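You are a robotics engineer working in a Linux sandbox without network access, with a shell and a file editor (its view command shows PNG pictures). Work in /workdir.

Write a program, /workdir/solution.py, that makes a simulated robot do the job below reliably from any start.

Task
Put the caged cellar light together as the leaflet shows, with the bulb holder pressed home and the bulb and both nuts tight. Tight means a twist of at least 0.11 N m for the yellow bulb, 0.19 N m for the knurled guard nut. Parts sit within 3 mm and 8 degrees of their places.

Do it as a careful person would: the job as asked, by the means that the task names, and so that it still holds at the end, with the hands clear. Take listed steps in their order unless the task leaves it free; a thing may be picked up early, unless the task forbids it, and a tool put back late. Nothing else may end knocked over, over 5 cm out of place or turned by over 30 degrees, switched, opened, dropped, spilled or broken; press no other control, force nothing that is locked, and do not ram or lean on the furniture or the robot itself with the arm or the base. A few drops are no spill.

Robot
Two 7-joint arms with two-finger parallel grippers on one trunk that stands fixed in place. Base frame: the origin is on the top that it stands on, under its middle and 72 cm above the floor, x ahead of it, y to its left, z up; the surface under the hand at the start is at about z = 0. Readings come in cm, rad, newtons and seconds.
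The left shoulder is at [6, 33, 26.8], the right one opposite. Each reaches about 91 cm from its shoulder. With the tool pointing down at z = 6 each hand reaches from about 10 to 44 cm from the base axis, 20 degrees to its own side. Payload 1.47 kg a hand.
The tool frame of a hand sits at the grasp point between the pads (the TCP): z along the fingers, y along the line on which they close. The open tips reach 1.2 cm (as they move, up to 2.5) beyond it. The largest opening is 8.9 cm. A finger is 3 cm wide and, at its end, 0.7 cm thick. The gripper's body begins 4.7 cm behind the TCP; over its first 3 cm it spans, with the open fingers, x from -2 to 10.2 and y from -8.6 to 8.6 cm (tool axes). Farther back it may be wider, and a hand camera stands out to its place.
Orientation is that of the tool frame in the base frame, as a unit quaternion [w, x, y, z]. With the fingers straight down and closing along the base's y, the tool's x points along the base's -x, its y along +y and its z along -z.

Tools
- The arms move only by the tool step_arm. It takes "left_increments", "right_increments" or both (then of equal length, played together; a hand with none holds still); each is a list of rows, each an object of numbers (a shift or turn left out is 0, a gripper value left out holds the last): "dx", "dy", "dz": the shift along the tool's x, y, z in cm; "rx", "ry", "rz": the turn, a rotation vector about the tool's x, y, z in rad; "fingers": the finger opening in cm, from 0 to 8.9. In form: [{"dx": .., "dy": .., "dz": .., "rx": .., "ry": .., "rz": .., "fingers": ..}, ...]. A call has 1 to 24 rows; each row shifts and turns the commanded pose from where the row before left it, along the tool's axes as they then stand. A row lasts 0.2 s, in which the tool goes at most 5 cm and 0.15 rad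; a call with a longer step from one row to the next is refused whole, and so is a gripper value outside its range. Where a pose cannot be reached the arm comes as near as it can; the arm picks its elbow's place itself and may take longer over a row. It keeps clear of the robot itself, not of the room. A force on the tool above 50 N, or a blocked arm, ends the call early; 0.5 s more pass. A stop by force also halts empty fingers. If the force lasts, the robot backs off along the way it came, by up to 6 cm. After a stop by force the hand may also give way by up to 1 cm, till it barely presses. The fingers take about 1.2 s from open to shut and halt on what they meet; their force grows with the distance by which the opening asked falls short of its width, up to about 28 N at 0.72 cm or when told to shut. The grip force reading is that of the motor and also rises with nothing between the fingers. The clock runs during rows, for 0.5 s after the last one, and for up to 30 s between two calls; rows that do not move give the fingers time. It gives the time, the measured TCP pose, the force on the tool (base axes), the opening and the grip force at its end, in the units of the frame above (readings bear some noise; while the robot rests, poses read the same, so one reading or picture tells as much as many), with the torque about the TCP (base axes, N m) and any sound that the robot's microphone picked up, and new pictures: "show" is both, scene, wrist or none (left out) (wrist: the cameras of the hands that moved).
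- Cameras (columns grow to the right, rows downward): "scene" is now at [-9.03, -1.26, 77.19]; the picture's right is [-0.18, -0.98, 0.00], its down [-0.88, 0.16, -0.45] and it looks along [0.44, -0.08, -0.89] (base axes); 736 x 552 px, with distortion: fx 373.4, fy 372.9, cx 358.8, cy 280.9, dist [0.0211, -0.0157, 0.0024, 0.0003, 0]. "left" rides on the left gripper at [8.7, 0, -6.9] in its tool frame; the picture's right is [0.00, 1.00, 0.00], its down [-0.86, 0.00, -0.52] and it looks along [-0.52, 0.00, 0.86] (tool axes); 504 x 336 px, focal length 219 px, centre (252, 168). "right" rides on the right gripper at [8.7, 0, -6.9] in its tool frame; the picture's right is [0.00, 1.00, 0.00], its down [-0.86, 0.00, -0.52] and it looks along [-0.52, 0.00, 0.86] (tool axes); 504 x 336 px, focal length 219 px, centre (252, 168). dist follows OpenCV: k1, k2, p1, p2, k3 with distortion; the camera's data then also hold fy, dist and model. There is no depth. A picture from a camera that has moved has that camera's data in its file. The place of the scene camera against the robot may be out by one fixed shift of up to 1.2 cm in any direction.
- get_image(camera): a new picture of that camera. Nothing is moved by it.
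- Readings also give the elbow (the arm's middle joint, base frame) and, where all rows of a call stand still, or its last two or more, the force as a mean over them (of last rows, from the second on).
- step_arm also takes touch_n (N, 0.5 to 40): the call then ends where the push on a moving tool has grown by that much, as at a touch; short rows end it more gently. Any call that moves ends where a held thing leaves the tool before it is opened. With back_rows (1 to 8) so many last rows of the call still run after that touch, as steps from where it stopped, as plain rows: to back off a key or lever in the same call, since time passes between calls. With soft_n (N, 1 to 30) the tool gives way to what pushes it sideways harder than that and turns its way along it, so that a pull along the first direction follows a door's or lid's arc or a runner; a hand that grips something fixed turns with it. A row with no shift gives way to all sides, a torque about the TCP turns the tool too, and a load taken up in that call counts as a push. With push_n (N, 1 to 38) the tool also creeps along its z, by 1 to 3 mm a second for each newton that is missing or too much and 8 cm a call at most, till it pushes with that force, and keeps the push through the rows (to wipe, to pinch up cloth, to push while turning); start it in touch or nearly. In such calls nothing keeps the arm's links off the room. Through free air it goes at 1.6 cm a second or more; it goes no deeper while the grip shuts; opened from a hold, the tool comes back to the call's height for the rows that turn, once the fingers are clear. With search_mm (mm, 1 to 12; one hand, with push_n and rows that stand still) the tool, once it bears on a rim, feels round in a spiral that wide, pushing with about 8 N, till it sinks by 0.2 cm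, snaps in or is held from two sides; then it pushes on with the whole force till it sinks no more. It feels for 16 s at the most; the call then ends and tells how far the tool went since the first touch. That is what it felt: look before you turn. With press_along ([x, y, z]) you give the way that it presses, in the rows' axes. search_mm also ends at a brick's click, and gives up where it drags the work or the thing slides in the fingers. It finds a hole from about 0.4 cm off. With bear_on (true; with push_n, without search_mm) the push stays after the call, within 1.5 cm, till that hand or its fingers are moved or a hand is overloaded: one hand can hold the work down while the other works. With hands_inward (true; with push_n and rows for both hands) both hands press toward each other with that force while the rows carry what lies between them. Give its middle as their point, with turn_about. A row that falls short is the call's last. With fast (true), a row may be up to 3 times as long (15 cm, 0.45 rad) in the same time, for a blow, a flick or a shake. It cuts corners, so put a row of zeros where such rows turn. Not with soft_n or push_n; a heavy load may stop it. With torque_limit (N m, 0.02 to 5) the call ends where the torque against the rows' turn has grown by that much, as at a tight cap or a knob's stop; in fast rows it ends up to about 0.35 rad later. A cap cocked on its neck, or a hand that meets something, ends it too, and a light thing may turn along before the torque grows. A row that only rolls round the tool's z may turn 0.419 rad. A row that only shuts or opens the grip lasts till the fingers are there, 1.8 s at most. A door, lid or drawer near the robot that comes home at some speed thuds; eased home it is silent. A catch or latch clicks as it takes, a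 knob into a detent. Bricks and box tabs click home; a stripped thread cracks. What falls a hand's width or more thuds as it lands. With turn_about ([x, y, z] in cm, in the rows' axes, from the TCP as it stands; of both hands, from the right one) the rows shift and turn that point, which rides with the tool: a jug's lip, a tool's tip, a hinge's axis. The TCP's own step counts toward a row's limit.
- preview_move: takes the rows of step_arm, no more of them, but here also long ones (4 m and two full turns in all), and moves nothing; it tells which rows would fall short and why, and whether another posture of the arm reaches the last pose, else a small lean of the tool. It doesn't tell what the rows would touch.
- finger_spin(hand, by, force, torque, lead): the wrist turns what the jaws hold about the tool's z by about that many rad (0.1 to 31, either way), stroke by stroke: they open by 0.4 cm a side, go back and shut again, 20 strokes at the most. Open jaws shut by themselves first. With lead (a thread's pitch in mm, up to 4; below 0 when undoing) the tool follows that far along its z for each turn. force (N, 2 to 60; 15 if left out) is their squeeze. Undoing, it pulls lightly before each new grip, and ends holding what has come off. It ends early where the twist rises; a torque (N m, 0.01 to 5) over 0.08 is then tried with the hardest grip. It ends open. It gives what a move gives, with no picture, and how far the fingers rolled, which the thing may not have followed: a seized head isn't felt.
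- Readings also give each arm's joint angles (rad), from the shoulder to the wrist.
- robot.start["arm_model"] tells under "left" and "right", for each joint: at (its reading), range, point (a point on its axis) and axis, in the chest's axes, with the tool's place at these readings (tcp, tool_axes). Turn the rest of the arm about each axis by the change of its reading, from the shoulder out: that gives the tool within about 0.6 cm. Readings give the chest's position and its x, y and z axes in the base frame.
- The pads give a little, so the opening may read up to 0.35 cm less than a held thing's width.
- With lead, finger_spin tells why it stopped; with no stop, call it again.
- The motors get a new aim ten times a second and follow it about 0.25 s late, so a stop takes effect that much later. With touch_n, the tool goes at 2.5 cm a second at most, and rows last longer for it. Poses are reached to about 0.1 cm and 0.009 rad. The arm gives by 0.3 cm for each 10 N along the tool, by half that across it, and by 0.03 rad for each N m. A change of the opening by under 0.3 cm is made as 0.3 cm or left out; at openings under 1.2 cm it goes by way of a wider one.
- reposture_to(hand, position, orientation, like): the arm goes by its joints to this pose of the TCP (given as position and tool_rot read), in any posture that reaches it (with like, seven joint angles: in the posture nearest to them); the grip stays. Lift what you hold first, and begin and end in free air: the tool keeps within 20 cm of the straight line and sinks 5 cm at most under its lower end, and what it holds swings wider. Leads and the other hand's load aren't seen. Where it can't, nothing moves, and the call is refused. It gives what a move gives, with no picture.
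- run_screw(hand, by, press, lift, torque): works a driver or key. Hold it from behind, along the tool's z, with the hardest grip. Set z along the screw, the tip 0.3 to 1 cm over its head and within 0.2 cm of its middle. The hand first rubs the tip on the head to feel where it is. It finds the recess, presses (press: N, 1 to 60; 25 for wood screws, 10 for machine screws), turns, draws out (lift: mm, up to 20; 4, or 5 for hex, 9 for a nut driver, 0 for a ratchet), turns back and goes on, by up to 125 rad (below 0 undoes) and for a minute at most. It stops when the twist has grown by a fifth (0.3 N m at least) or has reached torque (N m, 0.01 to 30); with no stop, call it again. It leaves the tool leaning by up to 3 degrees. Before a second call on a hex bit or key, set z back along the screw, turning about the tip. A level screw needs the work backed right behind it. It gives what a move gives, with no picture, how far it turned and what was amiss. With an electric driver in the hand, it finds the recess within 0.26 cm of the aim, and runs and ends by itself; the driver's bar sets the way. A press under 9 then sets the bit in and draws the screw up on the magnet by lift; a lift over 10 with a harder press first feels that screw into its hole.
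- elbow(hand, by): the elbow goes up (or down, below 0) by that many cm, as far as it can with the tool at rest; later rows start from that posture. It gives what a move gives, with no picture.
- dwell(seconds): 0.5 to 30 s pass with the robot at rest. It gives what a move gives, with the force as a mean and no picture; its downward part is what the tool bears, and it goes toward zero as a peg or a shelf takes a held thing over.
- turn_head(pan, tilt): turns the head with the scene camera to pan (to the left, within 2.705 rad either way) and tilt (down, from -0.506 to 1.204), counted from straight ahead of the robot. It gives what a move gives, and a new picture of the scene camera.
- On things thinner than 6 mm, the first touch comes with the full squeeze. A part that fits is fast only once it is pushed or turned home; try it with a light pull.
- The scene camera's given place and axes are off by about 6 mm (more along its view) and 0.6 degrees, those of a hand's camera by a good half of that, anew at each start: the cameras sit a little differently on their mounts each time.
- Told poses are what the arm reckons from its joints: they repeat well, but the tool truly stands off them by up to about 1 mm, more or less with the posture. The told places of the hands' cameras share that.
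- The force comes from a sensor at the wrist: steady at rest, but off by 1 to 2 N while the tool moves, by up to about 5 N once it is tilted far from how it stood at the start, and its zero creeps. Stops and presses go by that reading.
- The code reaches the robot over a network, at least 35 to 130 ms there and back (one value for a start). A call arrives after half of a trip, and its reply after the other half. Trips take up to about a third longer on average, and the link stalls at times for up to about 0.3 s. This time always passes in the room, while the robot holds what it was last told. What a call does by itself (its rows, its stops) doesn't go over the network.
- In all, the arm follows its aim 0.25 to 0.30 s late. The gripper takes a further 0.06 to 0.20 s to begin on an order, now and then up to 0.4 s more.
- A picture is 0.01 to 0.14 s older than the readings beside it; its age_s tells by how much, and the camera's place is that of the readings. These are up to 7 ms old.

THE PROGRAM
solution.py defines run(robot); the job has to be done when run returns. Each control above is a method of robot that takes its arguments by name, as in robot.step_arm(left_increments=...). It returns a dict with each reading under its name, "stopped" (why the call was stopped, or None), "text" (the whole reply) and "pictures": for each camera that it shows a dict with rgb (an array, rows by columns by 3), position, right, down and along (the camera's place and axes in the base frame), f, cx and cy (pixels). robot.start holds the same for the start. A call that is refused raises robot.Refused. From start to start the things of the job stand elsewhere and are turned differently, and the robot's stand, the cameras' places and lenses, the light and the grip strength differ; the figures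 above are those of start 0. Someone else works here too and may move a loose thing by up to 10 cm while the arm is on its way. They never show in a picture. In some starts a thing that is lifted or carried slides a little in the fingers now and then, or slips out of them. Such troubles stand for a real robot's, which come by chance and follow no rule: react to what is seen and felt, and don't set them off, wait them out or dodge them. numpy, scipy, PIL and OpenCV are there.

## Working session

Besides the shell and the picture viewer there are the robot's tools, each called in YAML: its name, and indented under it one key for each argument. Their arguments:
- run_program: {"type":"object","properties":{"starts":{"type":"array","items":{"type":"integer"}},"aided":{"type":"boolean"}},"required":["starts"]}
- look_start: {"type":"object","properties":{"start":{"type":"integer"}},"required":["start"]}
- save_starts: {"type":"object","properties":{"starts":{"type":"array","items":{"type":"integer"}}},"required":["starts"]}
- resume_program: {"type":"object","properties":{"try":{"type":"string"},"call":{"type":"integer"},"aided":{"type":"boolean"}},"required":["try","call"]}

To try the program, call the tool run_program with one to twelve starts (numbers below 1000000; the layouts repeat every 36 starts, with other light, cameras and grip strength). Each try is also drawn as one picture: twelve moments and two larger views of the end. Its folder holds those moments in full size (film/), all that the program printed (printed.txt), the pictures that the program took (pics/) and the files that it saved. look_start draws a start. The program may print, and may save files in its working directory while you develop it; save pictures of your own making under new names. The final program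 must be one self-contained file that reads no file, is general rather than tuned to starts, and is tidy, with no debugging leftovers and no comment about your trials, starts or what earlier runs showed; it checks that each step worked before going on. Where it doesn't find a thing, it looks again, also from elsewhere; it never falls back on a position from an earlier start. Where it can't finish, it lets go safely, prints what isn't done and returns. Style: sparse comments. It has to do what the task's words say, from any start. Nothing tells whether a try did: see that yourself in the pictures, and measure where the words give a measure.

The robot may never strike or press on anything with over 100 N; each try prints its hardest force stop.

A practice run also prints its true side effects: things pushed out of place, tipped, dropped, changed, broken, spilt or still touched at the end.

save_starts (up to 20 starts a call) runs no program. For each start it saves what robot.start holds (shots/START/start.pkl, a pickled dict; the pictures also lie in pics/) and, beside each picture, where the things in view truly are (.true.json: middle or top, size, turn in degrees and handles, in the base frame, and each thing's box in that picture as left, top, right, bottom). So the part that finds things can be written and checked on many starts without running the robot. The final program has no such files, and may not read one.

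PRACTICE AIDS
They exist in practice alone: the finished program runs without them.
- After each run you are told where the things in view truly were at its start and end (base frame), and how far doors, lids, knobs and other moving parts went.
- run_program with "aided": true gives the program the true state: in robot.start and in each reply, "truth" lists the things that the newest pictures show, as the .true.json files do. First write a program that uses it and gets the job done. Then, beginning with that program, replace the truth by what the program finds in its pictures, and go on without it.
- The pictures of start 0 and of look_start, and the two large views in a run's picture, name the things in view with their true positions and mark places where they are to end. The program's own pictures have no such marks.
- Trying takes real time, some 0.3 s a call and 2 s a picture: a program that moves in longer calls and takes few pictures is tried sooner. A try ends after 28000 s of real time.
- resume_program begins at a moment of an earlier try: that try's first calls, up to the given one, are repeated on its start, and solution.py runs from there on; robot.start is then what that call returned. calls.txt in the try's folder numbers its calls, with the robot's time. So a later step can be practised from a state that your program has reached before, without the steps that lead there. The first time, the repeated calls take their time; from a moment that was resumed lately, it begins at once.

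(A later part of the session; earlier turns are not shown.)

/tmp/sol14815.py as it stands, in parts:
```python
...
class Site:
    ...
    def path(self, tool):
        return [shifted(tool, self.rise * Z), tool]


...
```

View /tmp/m.png

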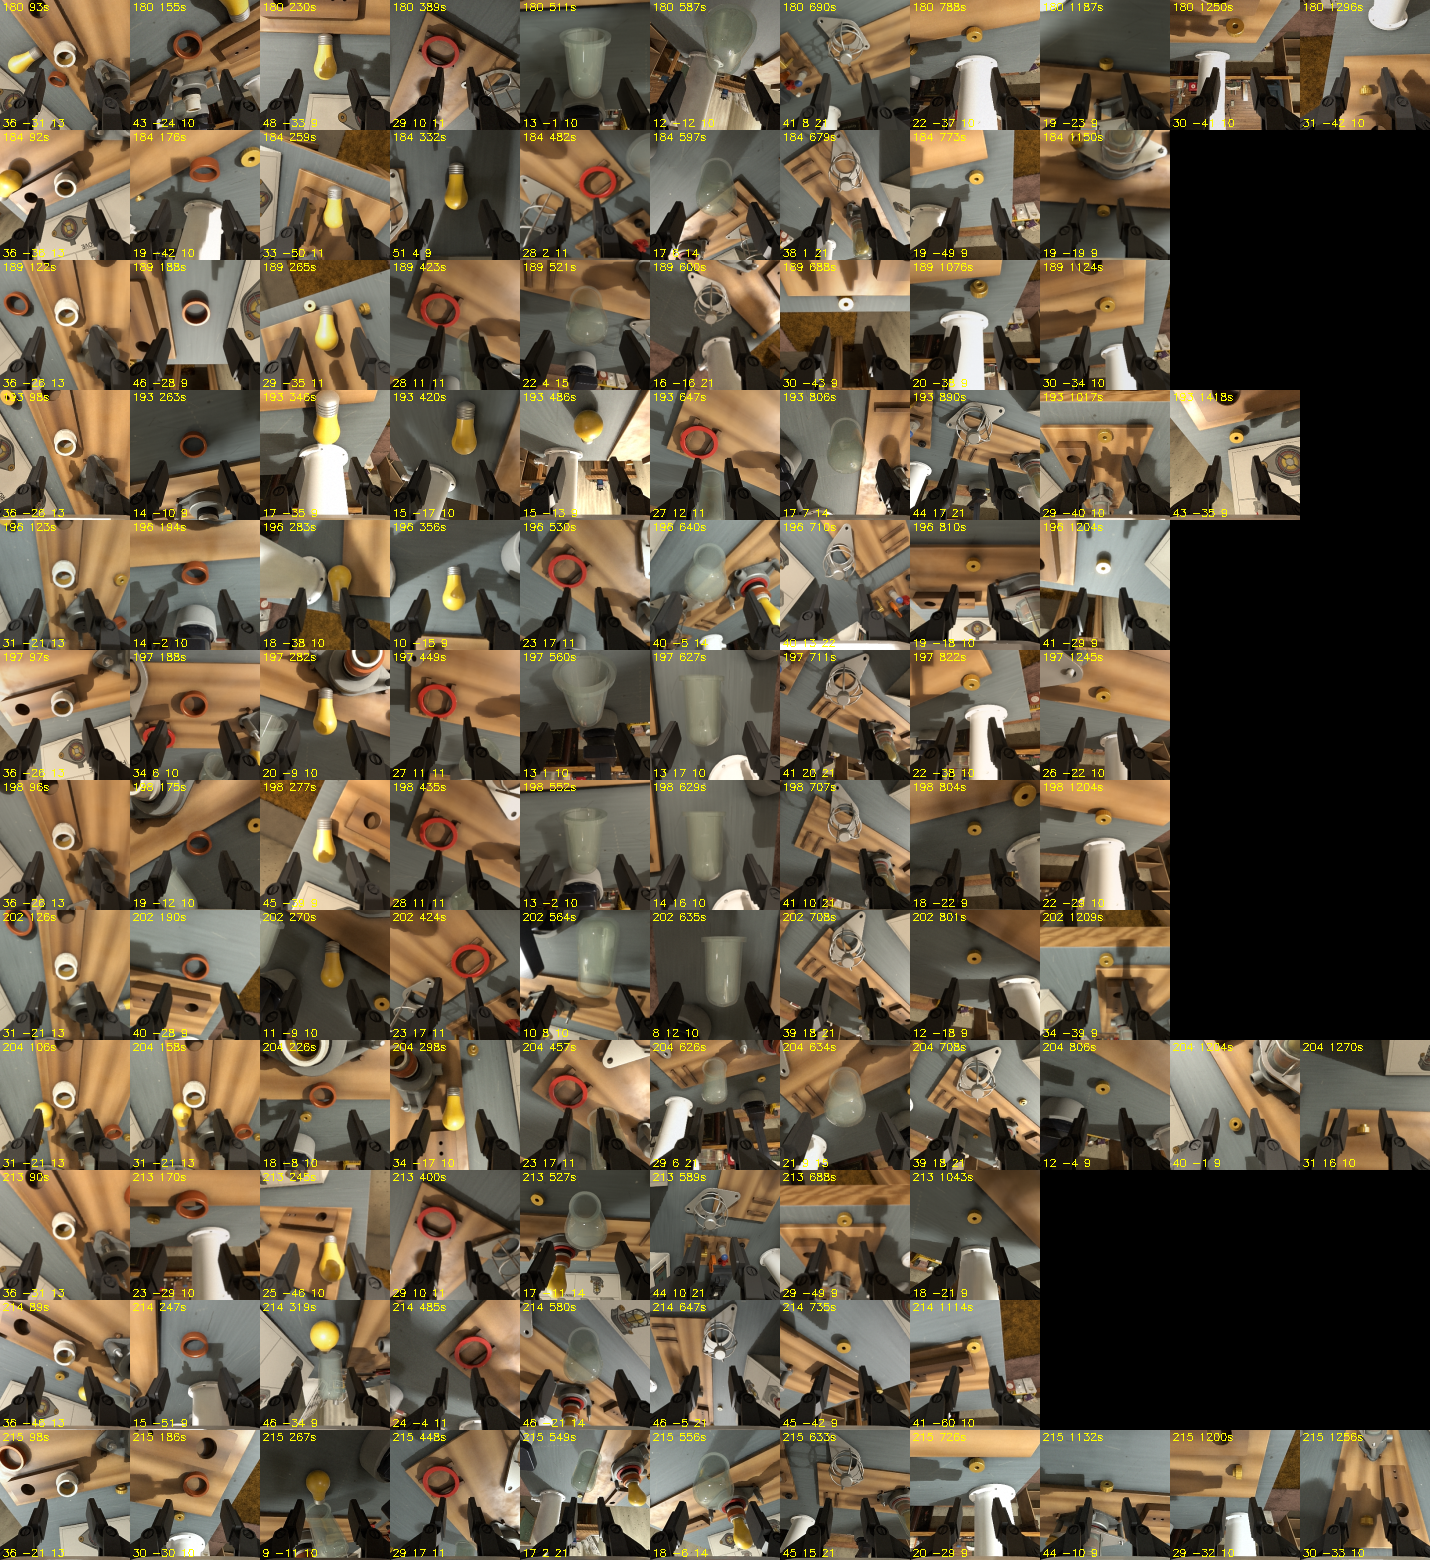

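```bash
cd /workdir; show(){ echo "== $1 $2-$3"; awk -v a=$2 -v b=$3 '$2>=a && $2<=b {printf "%s:%s ", $2, substr($4,1,3)} END{print ""}' runs/061_start$1/calls.txt; }; show 204 105 160; show 204 157 200; show 193 345 490; show 193 97 264; show 180 1186 1300; show 215 1131 1260; show 184 258 333; show 189 1075 1125; show 204 1203 1271; show 196 282 357
```

```text
== 204 105-160
105.1:rep 106.2:rep 106.3:get 109.0:ste 110.6:ste 110.7:get 112.1:ste 113.7:ste 114.2:ste 117.7:rep 119.2:rep 119.3:get 123.7:rep 123.7:get 129.8:rep 129.9:get 136.0:rep 137.0:rep 137.0:get 141.8:rep 144.2:rep 146.6:rep 147.6:rep 147.7:get 153.0:rep 154.6:ste 155.6:rep 157.3:rep 158.4:rep 158.5:get 
== 204 157-200
157.3:rep 158.4:rep 158.5:get 161.1:ste 162.7:ste 162.8:get 164.3:ste 165.7:ste 167.3:ste 168.8:rep 169.9:rep 175.3:rep 176.9:rep 177.0:get 177.1:get 179.4:ste 179.5:get 179.6:get 181.4:ste 183.4:ste 185.2:ste 186.6:ste 187.4:ste 188.6:ste 189.8:ste 191.2:ste 192.4:ste 192.5:get 192.6:get 195.3:rep 197.9:rep 
== 193 345-490
345.6:rep 345.7:get 348.3:ste 350.0:ste 350.1:get 352.1:ste 353.7:ste 355.4:ste 357.0:rep 359.1:rep 360.3:rep 365.1:ste 366.2:ste 367.2:ste 368.6:ste 370.3:ste 373.6:rep 374.8:rep 374.9:get 379.8:rep 380.9:rep 381.0:get 383.7:rep 385.2:rep 386.3:rep 386.4:get 404.8:rep 407.4:rep 410.2:rep 411.2:ste 415.2:rep 418.7:rep 419.8:rep 419.9:get 422.6:ste 424.1:ste 424.1:get 425.6:ste 427.1:ste 428.7:ste 430.2:rep 434.3:rep 435.2:rep 440.1:ste 441.3:ste 442.6:ste 444.0:ste 445.6:ste 447.0:rep 449.6:rep 452.4:rep 457.1:rep 459.9:rep 460.0:get 462.8:rep 463.9:rep 464.0:get 467.6:rep 469.1:rep 470.6:rep 472.0:rep 472.1:get 481.9:rep 483.5:rep 484.9:rep 486.1:rep 486.3:get 489.0:ste 
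== 193 97-264
97.5:rep 97.6:get 100.2:ste 101.8:ste 101.9:get 103.4:ste 105.0:ste 106.6:ste 108.2:rep 113.0:rep 115.4:rep 116.4:rep 116.5:get 116.7:get 118.8:ste 118.9:get 119.0:get 120.9:ste 122.6:ste 124.4:ste 125.6:ste 126.5:ste 128.1:ste 129.1:ste 130.6:ste 131.8:ste 131.8:get 132.0:get 135.0:rep 136.6:rep 139.4:rep 141.0:rep 144.0:rep 144.1:get 145.8:rep 147.0:rep 147.1:get 148.6:rep 152.0:rep 153.2:rep 153.3:get 162.3:rep 165.6:rep 167.1:ste 170.1:rep 172.7:rep 173.8:rep 173.9:get 175.3:rep 177.9:rep 180.7:rep 185.7:rep 185.8:get 187.7:rep 188.9:rep 189.0:get 190.3:rep 193.6:rep 194.8:rep 194.9:get 197.2:rep 200.5:rep 203.4:rep 206.1:rep 206.1:get 208.1:rep 208.2:get 210.3:rep 210.4:get 212.4:rep 212.5:get 215.2:rep 217.8:rep 221.6:rep 221.7:get 223.7:rep 223.8:get 225.3:rep 225.4:get 227.3:rep 227.4:get 232.9:rep 233.0:get 235.1:rep 236.2:rep 236.3:get 237.8:rep 241.5:rep 242.8:rep 242.9:get 252.9:rep 256.3:rep 259.3:rep 261.9:rep 263.1:rep 263.3:get 
== 180 1186-1300
1187.1:rep 1187.2:get 1189.9:ste 1191.6:ste 1191.7:get 1194.0:ste 1195.5:ste 1197.2:ste 1199.7:rep 1201.8:rep 1204.7:rep 1205.8:rep 1210.4:ste 1211.4:ste 1212.4:ste 1213.8:ste 1215.5:ste 1217.3:rep 1220.1:rep 1222.7:rep 1228.0:rep 1228.0:get 1232.5:rep 1233.5:rep 1233.6:get 1237.4:rep 1238.5:rep 1238.6:get 1247.2:rep 1249.0:rep 1250.1:rep 1250.2:get 1252.8:ste 1254.4:ste 1254.5:get 1257.2:ste 1260.8:rep 1262.6:rep 1262.7:get 1268.1:rep 1269.2:rep 1269.2:get 1274.0:rep 1275.6:rep 1277.2:rep 1278.3:rep 1278.4:get 1289.0:rep 1292.2:rep 1295.2:rep 1296.2:rep 1296.3:get 1299.0:ste 
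== 215 1131-1260
1131.7:rep 1131.8:get 1134.6:ste 1136.2:ste 1136.3:get 1137.8:ste 1139.4:ste 1141.0:ste 1142.1:rep 1144.3:rep 1148.9:ste 1150.1:ste 1151.4:ste 1152.8:ste 1154.4:ste 1157.3:rep 1159.1:rep 1159.2:get 1162.9:rep 1164.0:rep 1164.1:get 1167.0:rep 1168.1:rep 1169.2:rep 1169.3:get 1195.9:rep 1197.0:ste 1198.1:rep 1199.3:rep 1199.5:get 1202.1:ste 1203.7:ste 1203.8:get 1205.3:ste 1207.0:ste 1208.6:ste 1209.5:rep 1214.4:ste 1215.4:ste 1216.6:ste 1218.1:ste 1219.7:ste 1224.0:rep 1225.4:rep 1225.5:get 1229.8:rep 1230.9:rep 1231.0:get 1235.7:rep 1236.7:rep 1237.8:rep 1237.9:get 1248.3:rep 1249.6:ste 1252.2:rep 1254.8:rep 1256.1:rep 1256.2:get 1258.9:ste 
== 184 258-333
258.6:rep 258.8:get 261.6:ste 263.2:ste 263.4:get 264.9:ste 266.5:ste 268.2:ste 270.8:rep 272.7:rep 273.9:rep 278.8:ste 279.8:ste 280.9:ste 282.3:ste 284.0:ste 286.3:rep 288.4:rep 291.1:rep 295.7:rep 297.7:rep 297.8:get 300.8:rep 302.5:rep 303.5:rep 303.6:get 306.6:rep 309.3:rep 312.2:rep 313.4:rep 313.6:get 319.5:rep 321.0:rep 322.9:rep 324.8:rep 326.1:ste 329.9:rep 331.3:rep 332.4:rep 332.5:get 
== 189 1075-1125
1075.6:rep 1075.7:get 1078.3:ste 1079.9:ste 1080.0:get 1081.4:ste 1083.0:ste 1084.4:ste 1085.5:rep 1087.5:rep 1092.1:ste 1093.4:ste 1094.4:ste 1095.8:ste 1097.4:ste 1101.9:rep 1104.0:rep 1104.0:get 1106.2:rep 1107.3:rep 1107.4:get 1108.8:rep 1111.0:rep 1112.1:rep 1112.2:get 1121.8:rep 1123.1:rep 1124.3:rep 1124.4:get 
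== 204 1203-1271
1204.0:rep 1204.1:get 1206.8:ste 1208.5:ste 1208.5:get 1210.0:ste 1211.6:ste 1213.2:ste 1214.3:rep 1218.1:rep 1219.0:rep 1223.8:ste 1225.4:ste 1226.6:ste 1228.0:ste 1229.6:ste 1233.8:rep 1236.1:rep 1236.2:get 1241.4:rep 1242.5:rep 1242.6:get 1245.4:rep 1248.6:rep 1249.7:rep 1249.8:get 1257.9:rep 1260.0:rep 1262.2:rep 1265.1:rep 1267.7:rep 1269.6:rep 1269.6:get 
== 196 282-357
282.1:rep 283.3:rep 283.4:get 286.0:ste 287.6:ste 287.7:get 289.2:ste 290.8:ste 292.4:ste 295.2:rep 299.8:rep 301.6:rep 302.9:rep 307.5:ste 309.0:ste 310.0:ste 311.5:ste 313.1:ste 316.4:rep 318.9:rep 318.9:get 323.7:rep 324.8:rep 326.2:rep 327.4:rep 327.5:get 332.6:rep 333.7:rep 335.0:rep 337.1:rep 338.3:rep 338.3:get 347.1:rep 348.4:ste 351.8:rep 355.2:rep 356.4:rep 356.5:get 
```

run_program:
  starts: [203,206,208,212]

```text
start 203: the program ran to its end; ended at 1674 s after 954 calls; force stops 0; side effects: none; picture: runs/062_start203/film.png
truly, at the start (base frame, cm): copper collar middle [36.8, -41.6, 1.8], turned 159.0 degrees; globe gasket middle [26.2, 13.8, 2.3], turned -90.0 degrees; glass globe middle [11.7, 0.7, 3.2], turned -70.0 degrees; wire guard middle [36.0, 9.0, 7.7], turned -90.0 degrees; porcelain bulb holder middle [36.2, -26.0, 4.2], turned -90.0 degrees; yellow bulb middle [12.3, -17.6, 1.8], turned 109.0 degrees; knurled guard nut middle [43.6, -25.7, 0.8], turned 36.0 degrees; knurled guard nut middle [42.3, -12.7, 1.0], turned -74.0 degrees; cellar light leaflet middle [62.4, -14.9, 13.3], turned -92.0 degrees; light base middle [31.8, -11.0, 3.9], turned -90.0 degrees; light parts board middle [31.2, -11.0, 1.6], turned -90.0 degrees; barrel holder middle [44.0, 31.3, 4.0], turned -90.0 degrees; projector lamp middle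 [34.8, 31.3, 4.6], turned -90.0 degrees; knurled hood nut middle [26.5, 30.0, 1.8], turned -90.0 degrees
truly, at the end (base frame, cm): copper collar middle [31.4, -11.5, 7.1], turned 141.0 degrees; globe gasket middle [31.4, -11.5, 4.4], turned -148.0 degrees; glass globe middle [31.3, -11.5, 10.3], turned -28.0 degrees; wire guard middle [31.3, -11.5, 11.8], turned -93.0 degrees; porcelain bulb holder middle [31.4, -11.5, 6.5], turned -93.0 degrees; yellow bulb middle [31.4, -11.5, 10.5], turned -164.0 degrees; knurled guard nut middle [31.1, -18.7, 6.4], turned -160.0 degrees; knurled guard nut middle [31.7, -4.3, 6.4], turned 13.0 degrees; lamp hood middle [42.5, 85.5, 5.0], turned -90.0 degrees; projector base middle [29.3, 61.7, 5.9], turned -90.0 degrees; projector leaflet middle [63.4, 59.0, 13.3], turned -90.0 degrees

start 206: the program ran to its end; ended at 1445 s after 796 calls; force stops 0; side effects: none; picture: runs/062_start206/film.png
truly, at the start (base frame, cm): copper collar middle [39.3, -5.0, 0.8], turned 161.0 degrees; globe gasket middle [21.2, 18.8, 2.3], turned -90.0 degrees; glass globe middle [11.7, 12.0, 5.6], turned 98.0 degrees; wire guard middle [33.2, 18.3, 7.7], turned 89.0 degrees; porcelain bulb holder middle [31.2, -21.0, 4.2], turned -90.0 degrees; yellow bulb middle [39.8, -28.0, 1.7], turned 81.0 degrees; knurled guard nut middle [15.1, -11.2, 1.0], turned -54.0 degrees; knurled guard nut middle [21.1, -21.6, 2.0], turned 31.0 degrees; cellar light leaflet middle [56.4, -1.2, 13.3], turned -85.0 degrees; light base middle [26.8, -6.0, 3.9], turned -90.0 degrees; light parts board middle [26.2, -6.0, 1.6], turned -90.0 degrees; barrel holder middle [39.0, 36.3, 4.0], turned -90.0 degrees; projector lamp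 middle [29.8, 36.3, 4.6], turned -90.0 degrees; knurled hood nut middle [21.5, 35.0, 1.8], turned -90.0 degrees; projector parts board middle [31.0, 40.8, 1.4], turned -90.0 degrees
truly, at the end (base frame, cm): copper collar middle [26.3, -6.0, 7.1], turned 98.0 degrees; globe gasket middle [26.2, -6.1, 4.4], turned -51.0 degrees; glass globe middle [26.2, -6.2, 10.3], turned 61.0 degrees; wire guard middle [26.2, -6.0, 11.8], turned 87.0 degrees; porcelain bulb holder middle [26.3, -6.1, 6.5], turned -93.0 degrees; yellow bulb middle [26.3, -6.0, 10.5], turned 143.0 degrees; knurled guard nut middle [25.9, -13.3, 6.4], turned -97.0 degrees; knurled guard nut middle [26.6, 1.1, 6.4], turned -66.0 degrees; projector leaflet middle [58.3, 64.0, 13.3], turned -90.0 degrees; projector base middle [24.3, 66.8, 5.9], turned -90.0 degrees; lamp hood middle [37.5, 90.5, 5.0], turned -90.0 degrees; lens barrel middle [39.7, 44.7, 3.6], turned -90.0 degrees; slide carrier middle [32.0, 44.3, 3.3], turned 0.0 degrees; fan wheel middle [26.5, 45.3, 2.2], turned -90.0 degrees

start 208: the program ran to its end; ended at 1841 s after 943 calls; force stops 0; side effects: none; picture: runs/062_start208/film.png
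truly, at the start (base frame, cm): copper collar middle [39.8, -17.9, 0.8], turned -156.0 degrees; globe gasket middle [21.2, 18.8, 2.3], turned -90.0 degrees; glass globe middle [7.7, 7.8, 3.1], turned -88.0 degrees; wire guard middle [38.2, 16.2, 7.4], turned 96.0 degrees; porcelain bulb holder middle [31.2, -21.0, 4.2], turned -90.0 degrees; yellow bulb middle [14.3, -24.6, 2.3], turned -177.0 degrees; knurled guard nut middle [40.6, -24.4, 0.8], turned 7.0 degrees; cellar light leaflet middle [56.7, -7.5, 13.3], turned -86.0 degrees; light base middle [26.8, -6.0, 3.9], turned -90.0 degrees; light parts board middle [26.2, -6.0, 1.6], turned -90.0 degrees
truly, at the end (base frame, cm): copper collar middle [26.9, -5.9, 7.1], turned -176.0 degrees; globe gasket middle [26.8, -6.0, 4.4], turned -35.0 degrees; glass globe middle [26.8, -6.0, 10.3], turned -146.0 degrees; wire guard middle [26.8, -6.0, 11.8], turned 86.0 degrees; porcelain bulb holder middle [26.8, -6.0, 6.5], turned -93.0 degrees; yellow bulb middle [26.8, -6.0, 10.5], turned 155.0 degrees; knurled guard nut middle [26.4, -13.2, 6.4], turned 37.0 degrees; knurled guard nut middle [27.2, 1.2, 6.4], turned 21.0 degrees; projector leaflet middle [58.4, 64.0, 13.3], turned -90.0 degrees; projector base middle [24.3, 66.7, 5.9], turned -90.0 degrees; lens barrel middle [39.7, 44.6, 3.6], turned -90.0 degrees; slide carrier middle [32.0, 44.3, 3.3], turned 0.0 degrees; fan wheel middle [26.5, 45.3, 2.2], turned -90.0 degrees

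start 212: the program ran to its end; ended at 1650 s after 925 calls; force stops 0; side effects: none; picture: runs/062_start212/film.png
truly, at the start (base frame, cm): copper collar middle [27.6, 6.2, 2.0], turned -13.0 degrees; globe gasket middle [26.2, 13.8, 2.3], turned -90.0 degrees; glass globe middle [17.3, -7.5, 6.2], turned -108.0 degrees; wire guard middle [43.4, 10.8, 7.3], turned 91.0 degrees; porcelain bulb holder middle [36.2, -26.0, 4.2], turned -90.0 degrees; yellow bulb middle [19.0, -37.5, 2.2], turned 154.0 degrees; knurled guard nut middle [43.3, -23.6, 0.8], turned -41.0 degrees; knurled guard nut middle [18.6, -18.4, 0.8], turned 49.0 degrees; cellar light leaflet middle [63.1, -8.0, 13.3], turned -91.0 degrees; light base middle [31.8, -11.0, 3.9], turned -90.0 degrees; light parts board middle [31.2, -11.0, 1.6], turned -90.0 degrees
truly, at the end (base frame, cm): copper collar middle [31.3, -11.1, 7.1], turned -31.0 degrees; globe gasket middle [31.3, -11.1, 4.4], turned -86.0 degrees; glass globe middle [31.3, -11.0, 10.3], turned 171.0 degrees; wire guard middle [31.3, -11.0, 11.8], turned 86.0 degrees; porcelain bulb holder middle [31.3, -11.1, 6.5], turned -93.0 degrees; yellow bulb middle [31.3, -11.1, 10.5], turned 162.0 degrees; knurled guard nut middle [31.0, -18.3, 6.4], turned 116.0 degrees; knurled guard nut middle [31.7, -3.9, 6.4], turned 124.0 degrees; lamp hood middle [42.5, 85.5, 5.0], turned -90.0 degrees; projector base middle [29.3, 61.7, 5.9], turned -90.0 degrees; projector leaflet middle [63.4, 59.0, 13.3], turned -90.0 degrees
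```

```bash
cd /workdir; cmp solution.py /tmp/solution_061.py && echo same file; for d in runs/062_*; do echo "$d printed: [$(cat $d/printed.txt 2>/dev/null)]"; done; python dev/picks.py runs/062_*
python - <<'EOF'
import glob,re
# what follows each last look before a grip: s = step_arm, r = reposture, g = picture
for run in sorted(glob.glob('/workdir/runs/06[12]_*')):
    calls=[l.split() for l in open(run+'/calls.txt')]; s=''.join({'step_arm':'s','reposture_to':'r','get_image':'g'}.get(c[3],'p') for c in calls)
    out=[]
    for m in re.finditer(r'rg(ssg|ss(?!g))(s*)(r*)(g|s)',s):
        t=[float(c[1]) for c in calls[m.start():m.end()+1]]
        out.append('%.0f:%s'%(t[1],s[m.start()+2:m.start()+18]))
    print(run[-3:],*out)
EOF
```

```text
same file
runs/062_start203 printed: []
runs/062_start206 printed: []
runs/062_start208 printed: []
runs/062_start212 printed: []
203 10 91s(36,-26,13) 179s(37,-43,10) 262s(10,-18,10) 327s(15,-13,9) 484s(27,11,11) 589s(13,1,11) 656s(14,16,10) 745s(36,9,22) 829s(43,-13,9) 1257s(44,-26,9)
206 8 102s(31,-21,13) 164s(39,-5,9) 239s(41,-30,9) 408s(23,17,11) 527s(12,12,14) 602s(33,18,21) 703s(21,-22,10) 1071s(14,-11,9)
208 11 124s(31,-21,13) 205s(40,-18,9) 320s(18,-26,10) 396s(12,-15,9) 548s(24,17,11) 654s(9,3,19) 718s(10,8,10) 850s(11,-15,9) 932s(41,16,21) 1014s(22,-39,9) 1404s(41,-25,9)
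212 10 124s(36,-26,13) 217s(28,6,10) 303s(18,-39,10) 388s(13,19,10) 548s(28,11,11) 653s(16,0,21) 660s(17,-7,14) 750s(45,11,21) 843s(18,-18,9) 1192s(43,-24,9)
180 93:ssgsssrrrggsggss 155:ssgsssrrrrggsggs 230:ssgsssrrrrrrggsg 389:ssgsssrrgsrrrsgg 511:sssssrrrsssssrrr 587:sssssrrrrrggsggs 690:ssgsssrrrggsggss 788:ssgsssrrrrrggsgg 1187:ssgsssrrrrsssssr 1250:ssgsrrgrrgrrrrgr 1296:ssgsssrrrrggsggs
184 92:ssgsssrrrggsggss 176:ssgsssrrrrrggsgg 259:ssgsssrrrsssssrr 332:ssgsssrrrrrrggsg 482:ssgsssrrgsrrsggs 597:ssgsssrrrrggsggs 679:ssgsssrrrrrggsgg 773:ssgsssrrrrrrggsg 1150:ssgsssrrrrrggsgg
189 122:ssgsssrrrrrggsgg 188:ssgsssrrrrrggsgg 265:ssgsssrrrrrrggsg 423:ssgsssrrgsrrsggs 521:ssgsssrrrrggsggs 600:ssgsssrrrrggsggs 688:ssgsssrrrrrrggsg 1076:ssgsssrrsssssrrg 1124:ssgsssrrrggsggss
193 98:ssgsssrrrrggsggs 263:ssgsssrrrrggsggs 346:ssgsssrrrsssssrr 420:ssgsssrrrsssssrr 486:ssgsssrrrrggsggs 647:ssgsssrrgsrsggss 806:ssgsssrrrrrggsgg 890:ssgsssrrrrggsggs 1017:ssgsssrrrrrggsgg 1418:ssgsssrrrrggsggs
196 123:ssgsssrrrrrggsgg 194:ssgsssrrrrrggsgg 283:ssgsssrrrrsssssr 356:ssgsssrpssrrrrgg 530:ssgsssrrgsrrrrsg 640:ssgsssrrrrggsggs 710:ssgsssrrrrggsggs 810:ssgsssrrrrggsggs 1204:ssgsssrrrrggsggs
197 97:ssgsssrrrggsggss 188:ssgsssrrrggsggss 282:ssgsssrrrrrggsgg 449:ssgsssrrgsrrrrsg 560:sssssrrrsssssrrg 627:sssssrrrrrggsggs 711:ssgsssrrrrrrggsg 822:ssgsssrrrrrggsgg 1245:ssgsssrrrrggsggs
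198 96:ssgsssrrrggsggss 175:ssgsssrrrrggsggs 277:ssgsssrrrrrggsgg 435:ssgsssrrgsrrrsgg 552:sssssrrrsssssrrr 629:sssssrrrrrggsggs 707:ssgsssrrrggsggss 804:ssgsssrrrrrggsgg 1204:ssgsssrrrrggsggs
202 126:ssgsssrrrggsggss 190:ssgsssrrrrggsggs 270:ssgsssrrrrrggsgg 424:ssgsssrrgsrrrrrs 564:sssssrrrrssssssr 635:sssssrrrrrggsggs 708:ssgsssrrrrrggsgg 801:ssgsssrrrrrggsgg 1209:ssgsssrrrrggsggs
204 106:ssgsssrrgrgrgrrg 158:ssgsssrrrrggsggs 226:ssgsssrrrrrggsgg 298:ssgsssrrrrrrrggs 457:ssgsssrrgsrrrrsg 634:ssgsssrrrrggsggs 708:ssgsssrrrrrggsgg 806:ssgsssrrrrrrggsg 1204:ssgsssrrrsssssrr 1270:ssgsssrrrrrggsgg
213 90:ssgsssrrrrggsggs 170:ssgsssrrrrrggsgg 245:ssgsssrrrrrrggsg 400:ssgsssrrgsrrrrsg 527:ssgsssrrrrggsggs 589:ssgsssrrrrggsggs 688:ssgsssrrrrrrggsg 1043:ssgsssrrrrggsggs
214 89:ssgsssrrrggsggss 247:ssgsssrrrrrggsgg 319:ssgsssrrrrrrggsg 485:ssgsssrrgsrrsggs 580:ssgsssrrrrggsggs 647:ssgsssrrrrggsggs 735:ssgsssrrrrrrggsg 1114:ssgsssrrrggsggss
215 98:ssgsssrrrrggsggs 186:ssgsssrrrrrggsgg 267:ssgsssrrrrrrrrgg 448:ssgsssrrgsrrrsgg 556:ssgsssrrrrrggsgg 633:ssgsssrrrrggsggs 726:ssgsssrrrrrrggsg 1132:ssgsssrrsssssrrg 1200:ssgsssrsssssrrgr 1256:ssgsssrrrrrggsgg
203 91:ssgsssrrrggsggss 179:ssgsssrrrrggsggs 262:ssgsssrrrsssssrr 327:ssgsssrrrrrggsgg 484:ssgsssrrgsrrsggs 589:sssssrrrrsssssrr 656:sssssrrrrrggsggs 745:ssgsssrrrggsggss 829:ssgsssrrrrrrggsg 1257:ssgsssrrrrrggsgg
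206 102:ssgsssrrrrggsggs 164:ssgsssrrrrggsggs 239:ssgsssrrrrrrggsg 408:ssgsssrrgsrrrrsg 527:ssgsssrrrrrggsgg 602:ssgsssrrrggsggss 703:ssgsssrrrrggsggs 1071:ssgsssrrrrggsggs
208 124:ssgsssrrrrggsggs 205:ssgsssrrrrggsggs 320:ssgsssrrpssrrsss 396:ssgsssrrrrggsggs 548:ssgsssrrgsrrrrrr 654:sssrrrrrgssssssp 850:sssssrrrrrggsggs 932:ssgsssrrrrggsggs 1014:ssgsssrrrrrrggsg 1404:ssgsssrrrrggsggs
212 124:ssgsssrrrrggsggs 217:ssgsssrrrrggsggs 303:ssgsssrrrrsssssr 388:ssgsssrrrrrrggsg 548:ssgsssrrgsrrrsgg 660:ssgsssrrrrrrrggs 750:ssgsssrrrrggsggs 843:ssgsssrrrrrggsgg 1192:ssgsssrrrrrrggsg
```

View /workdir/runs/062_start208/film.png

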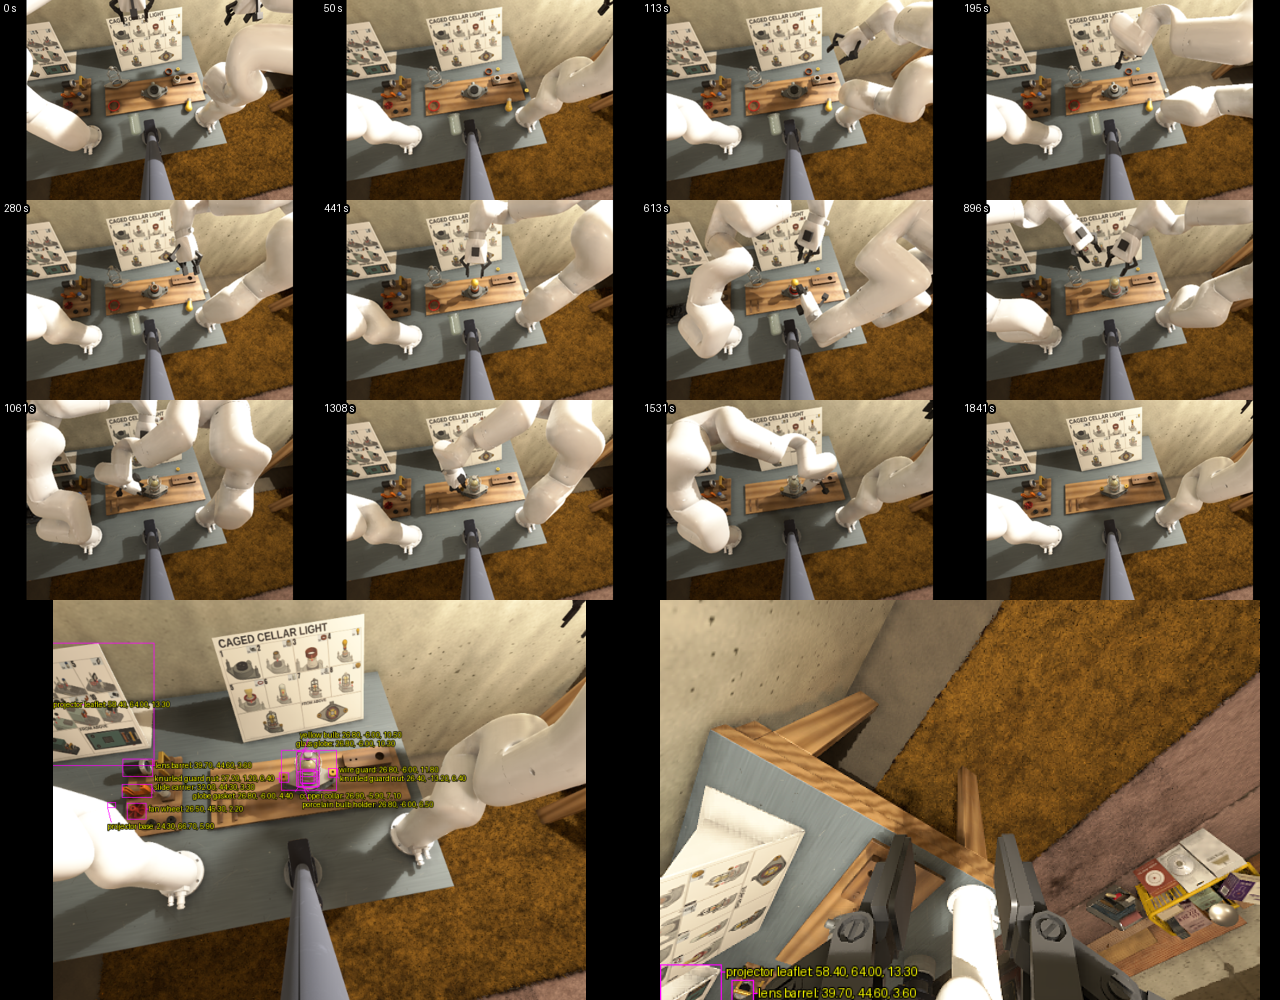

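```bash
cd /workdir; awk '$2>=717 && $2<=851 {printf "%s:%s ", $2, substr($4,1,3)} END{print ""}' runs/062_start208/calls.txt; python - <<'EOF'
import glob,os,cv2,numpy as np
def tiles(run,a,b):
    calls=[l.split() for l in open(run+'/calls.txt')]; gi=[c for c in calls if c[3]=='get_image']
    pics=sorted((f for f in glob.glob(run+'/pics/*.png') if not os.path.basename(f).startswith('000')),key=lambda f:int(os.path.basename(f).split('_')[0]))
    out=[]
    for c,f in zip(gi,pics):
        if a<=float(c[1])<=b:
            im=cv2.resize(cv2.imread(f),(270,180),interpolation=cv2.INTER_AREA); cv2.putText(im,run[-3:]+' '+c[1],(3,14),0,0.5,(0,255,255)); out.append(im)
    return out
ims=tiles('runs/062_start208',717,851)+tiles('runs/061_start204',106,130)+tiles('runs/061_start180',1250,1263)
ims+=[ims[0]*0]*(-len(ims)%5); cv2.imwrite('/tmp/m.png',np.concatenate([np.concatenate(ims[k:k+5],1) for k in range(0,len(ims),5)]))
EOF
```

```text
717.6:rep 717.7:get 720.4:ste 722.0:ste 724.0:ste 725.6:ste 727.2:ste 737.6:ste 742.0:pre 757.9:ste 762.6:ste 762.8:pre 780.0:ste 787.6:ste 792.6:ste 793.6:ste 794.8:ste 796.2:ste 797.8:ste 799.0:rep 801.5:rep 804.0:rep 808.2:rep 810.4:rep 810.5:get 814.5:rep 815.5:rep 815.5:get 818.1:rep 823.6:rep 824.7:rep 824.7:get 840.6:rep 842.4:ste 848.2:rep 849.4:rep 849.5:get 
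```

View /tmp/m.png

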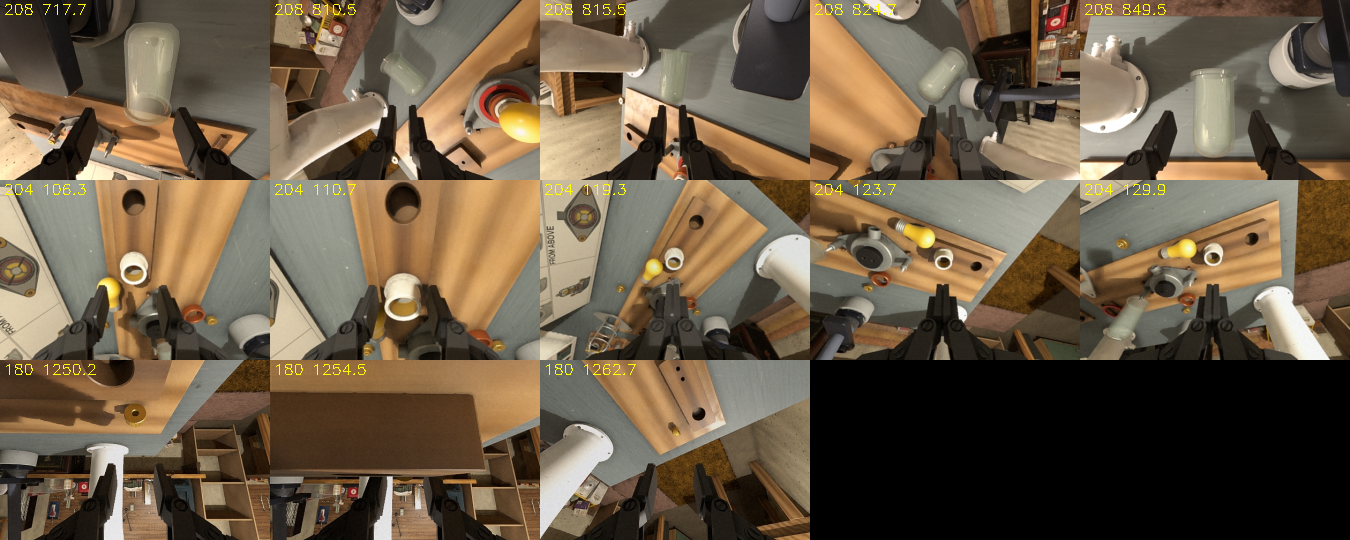

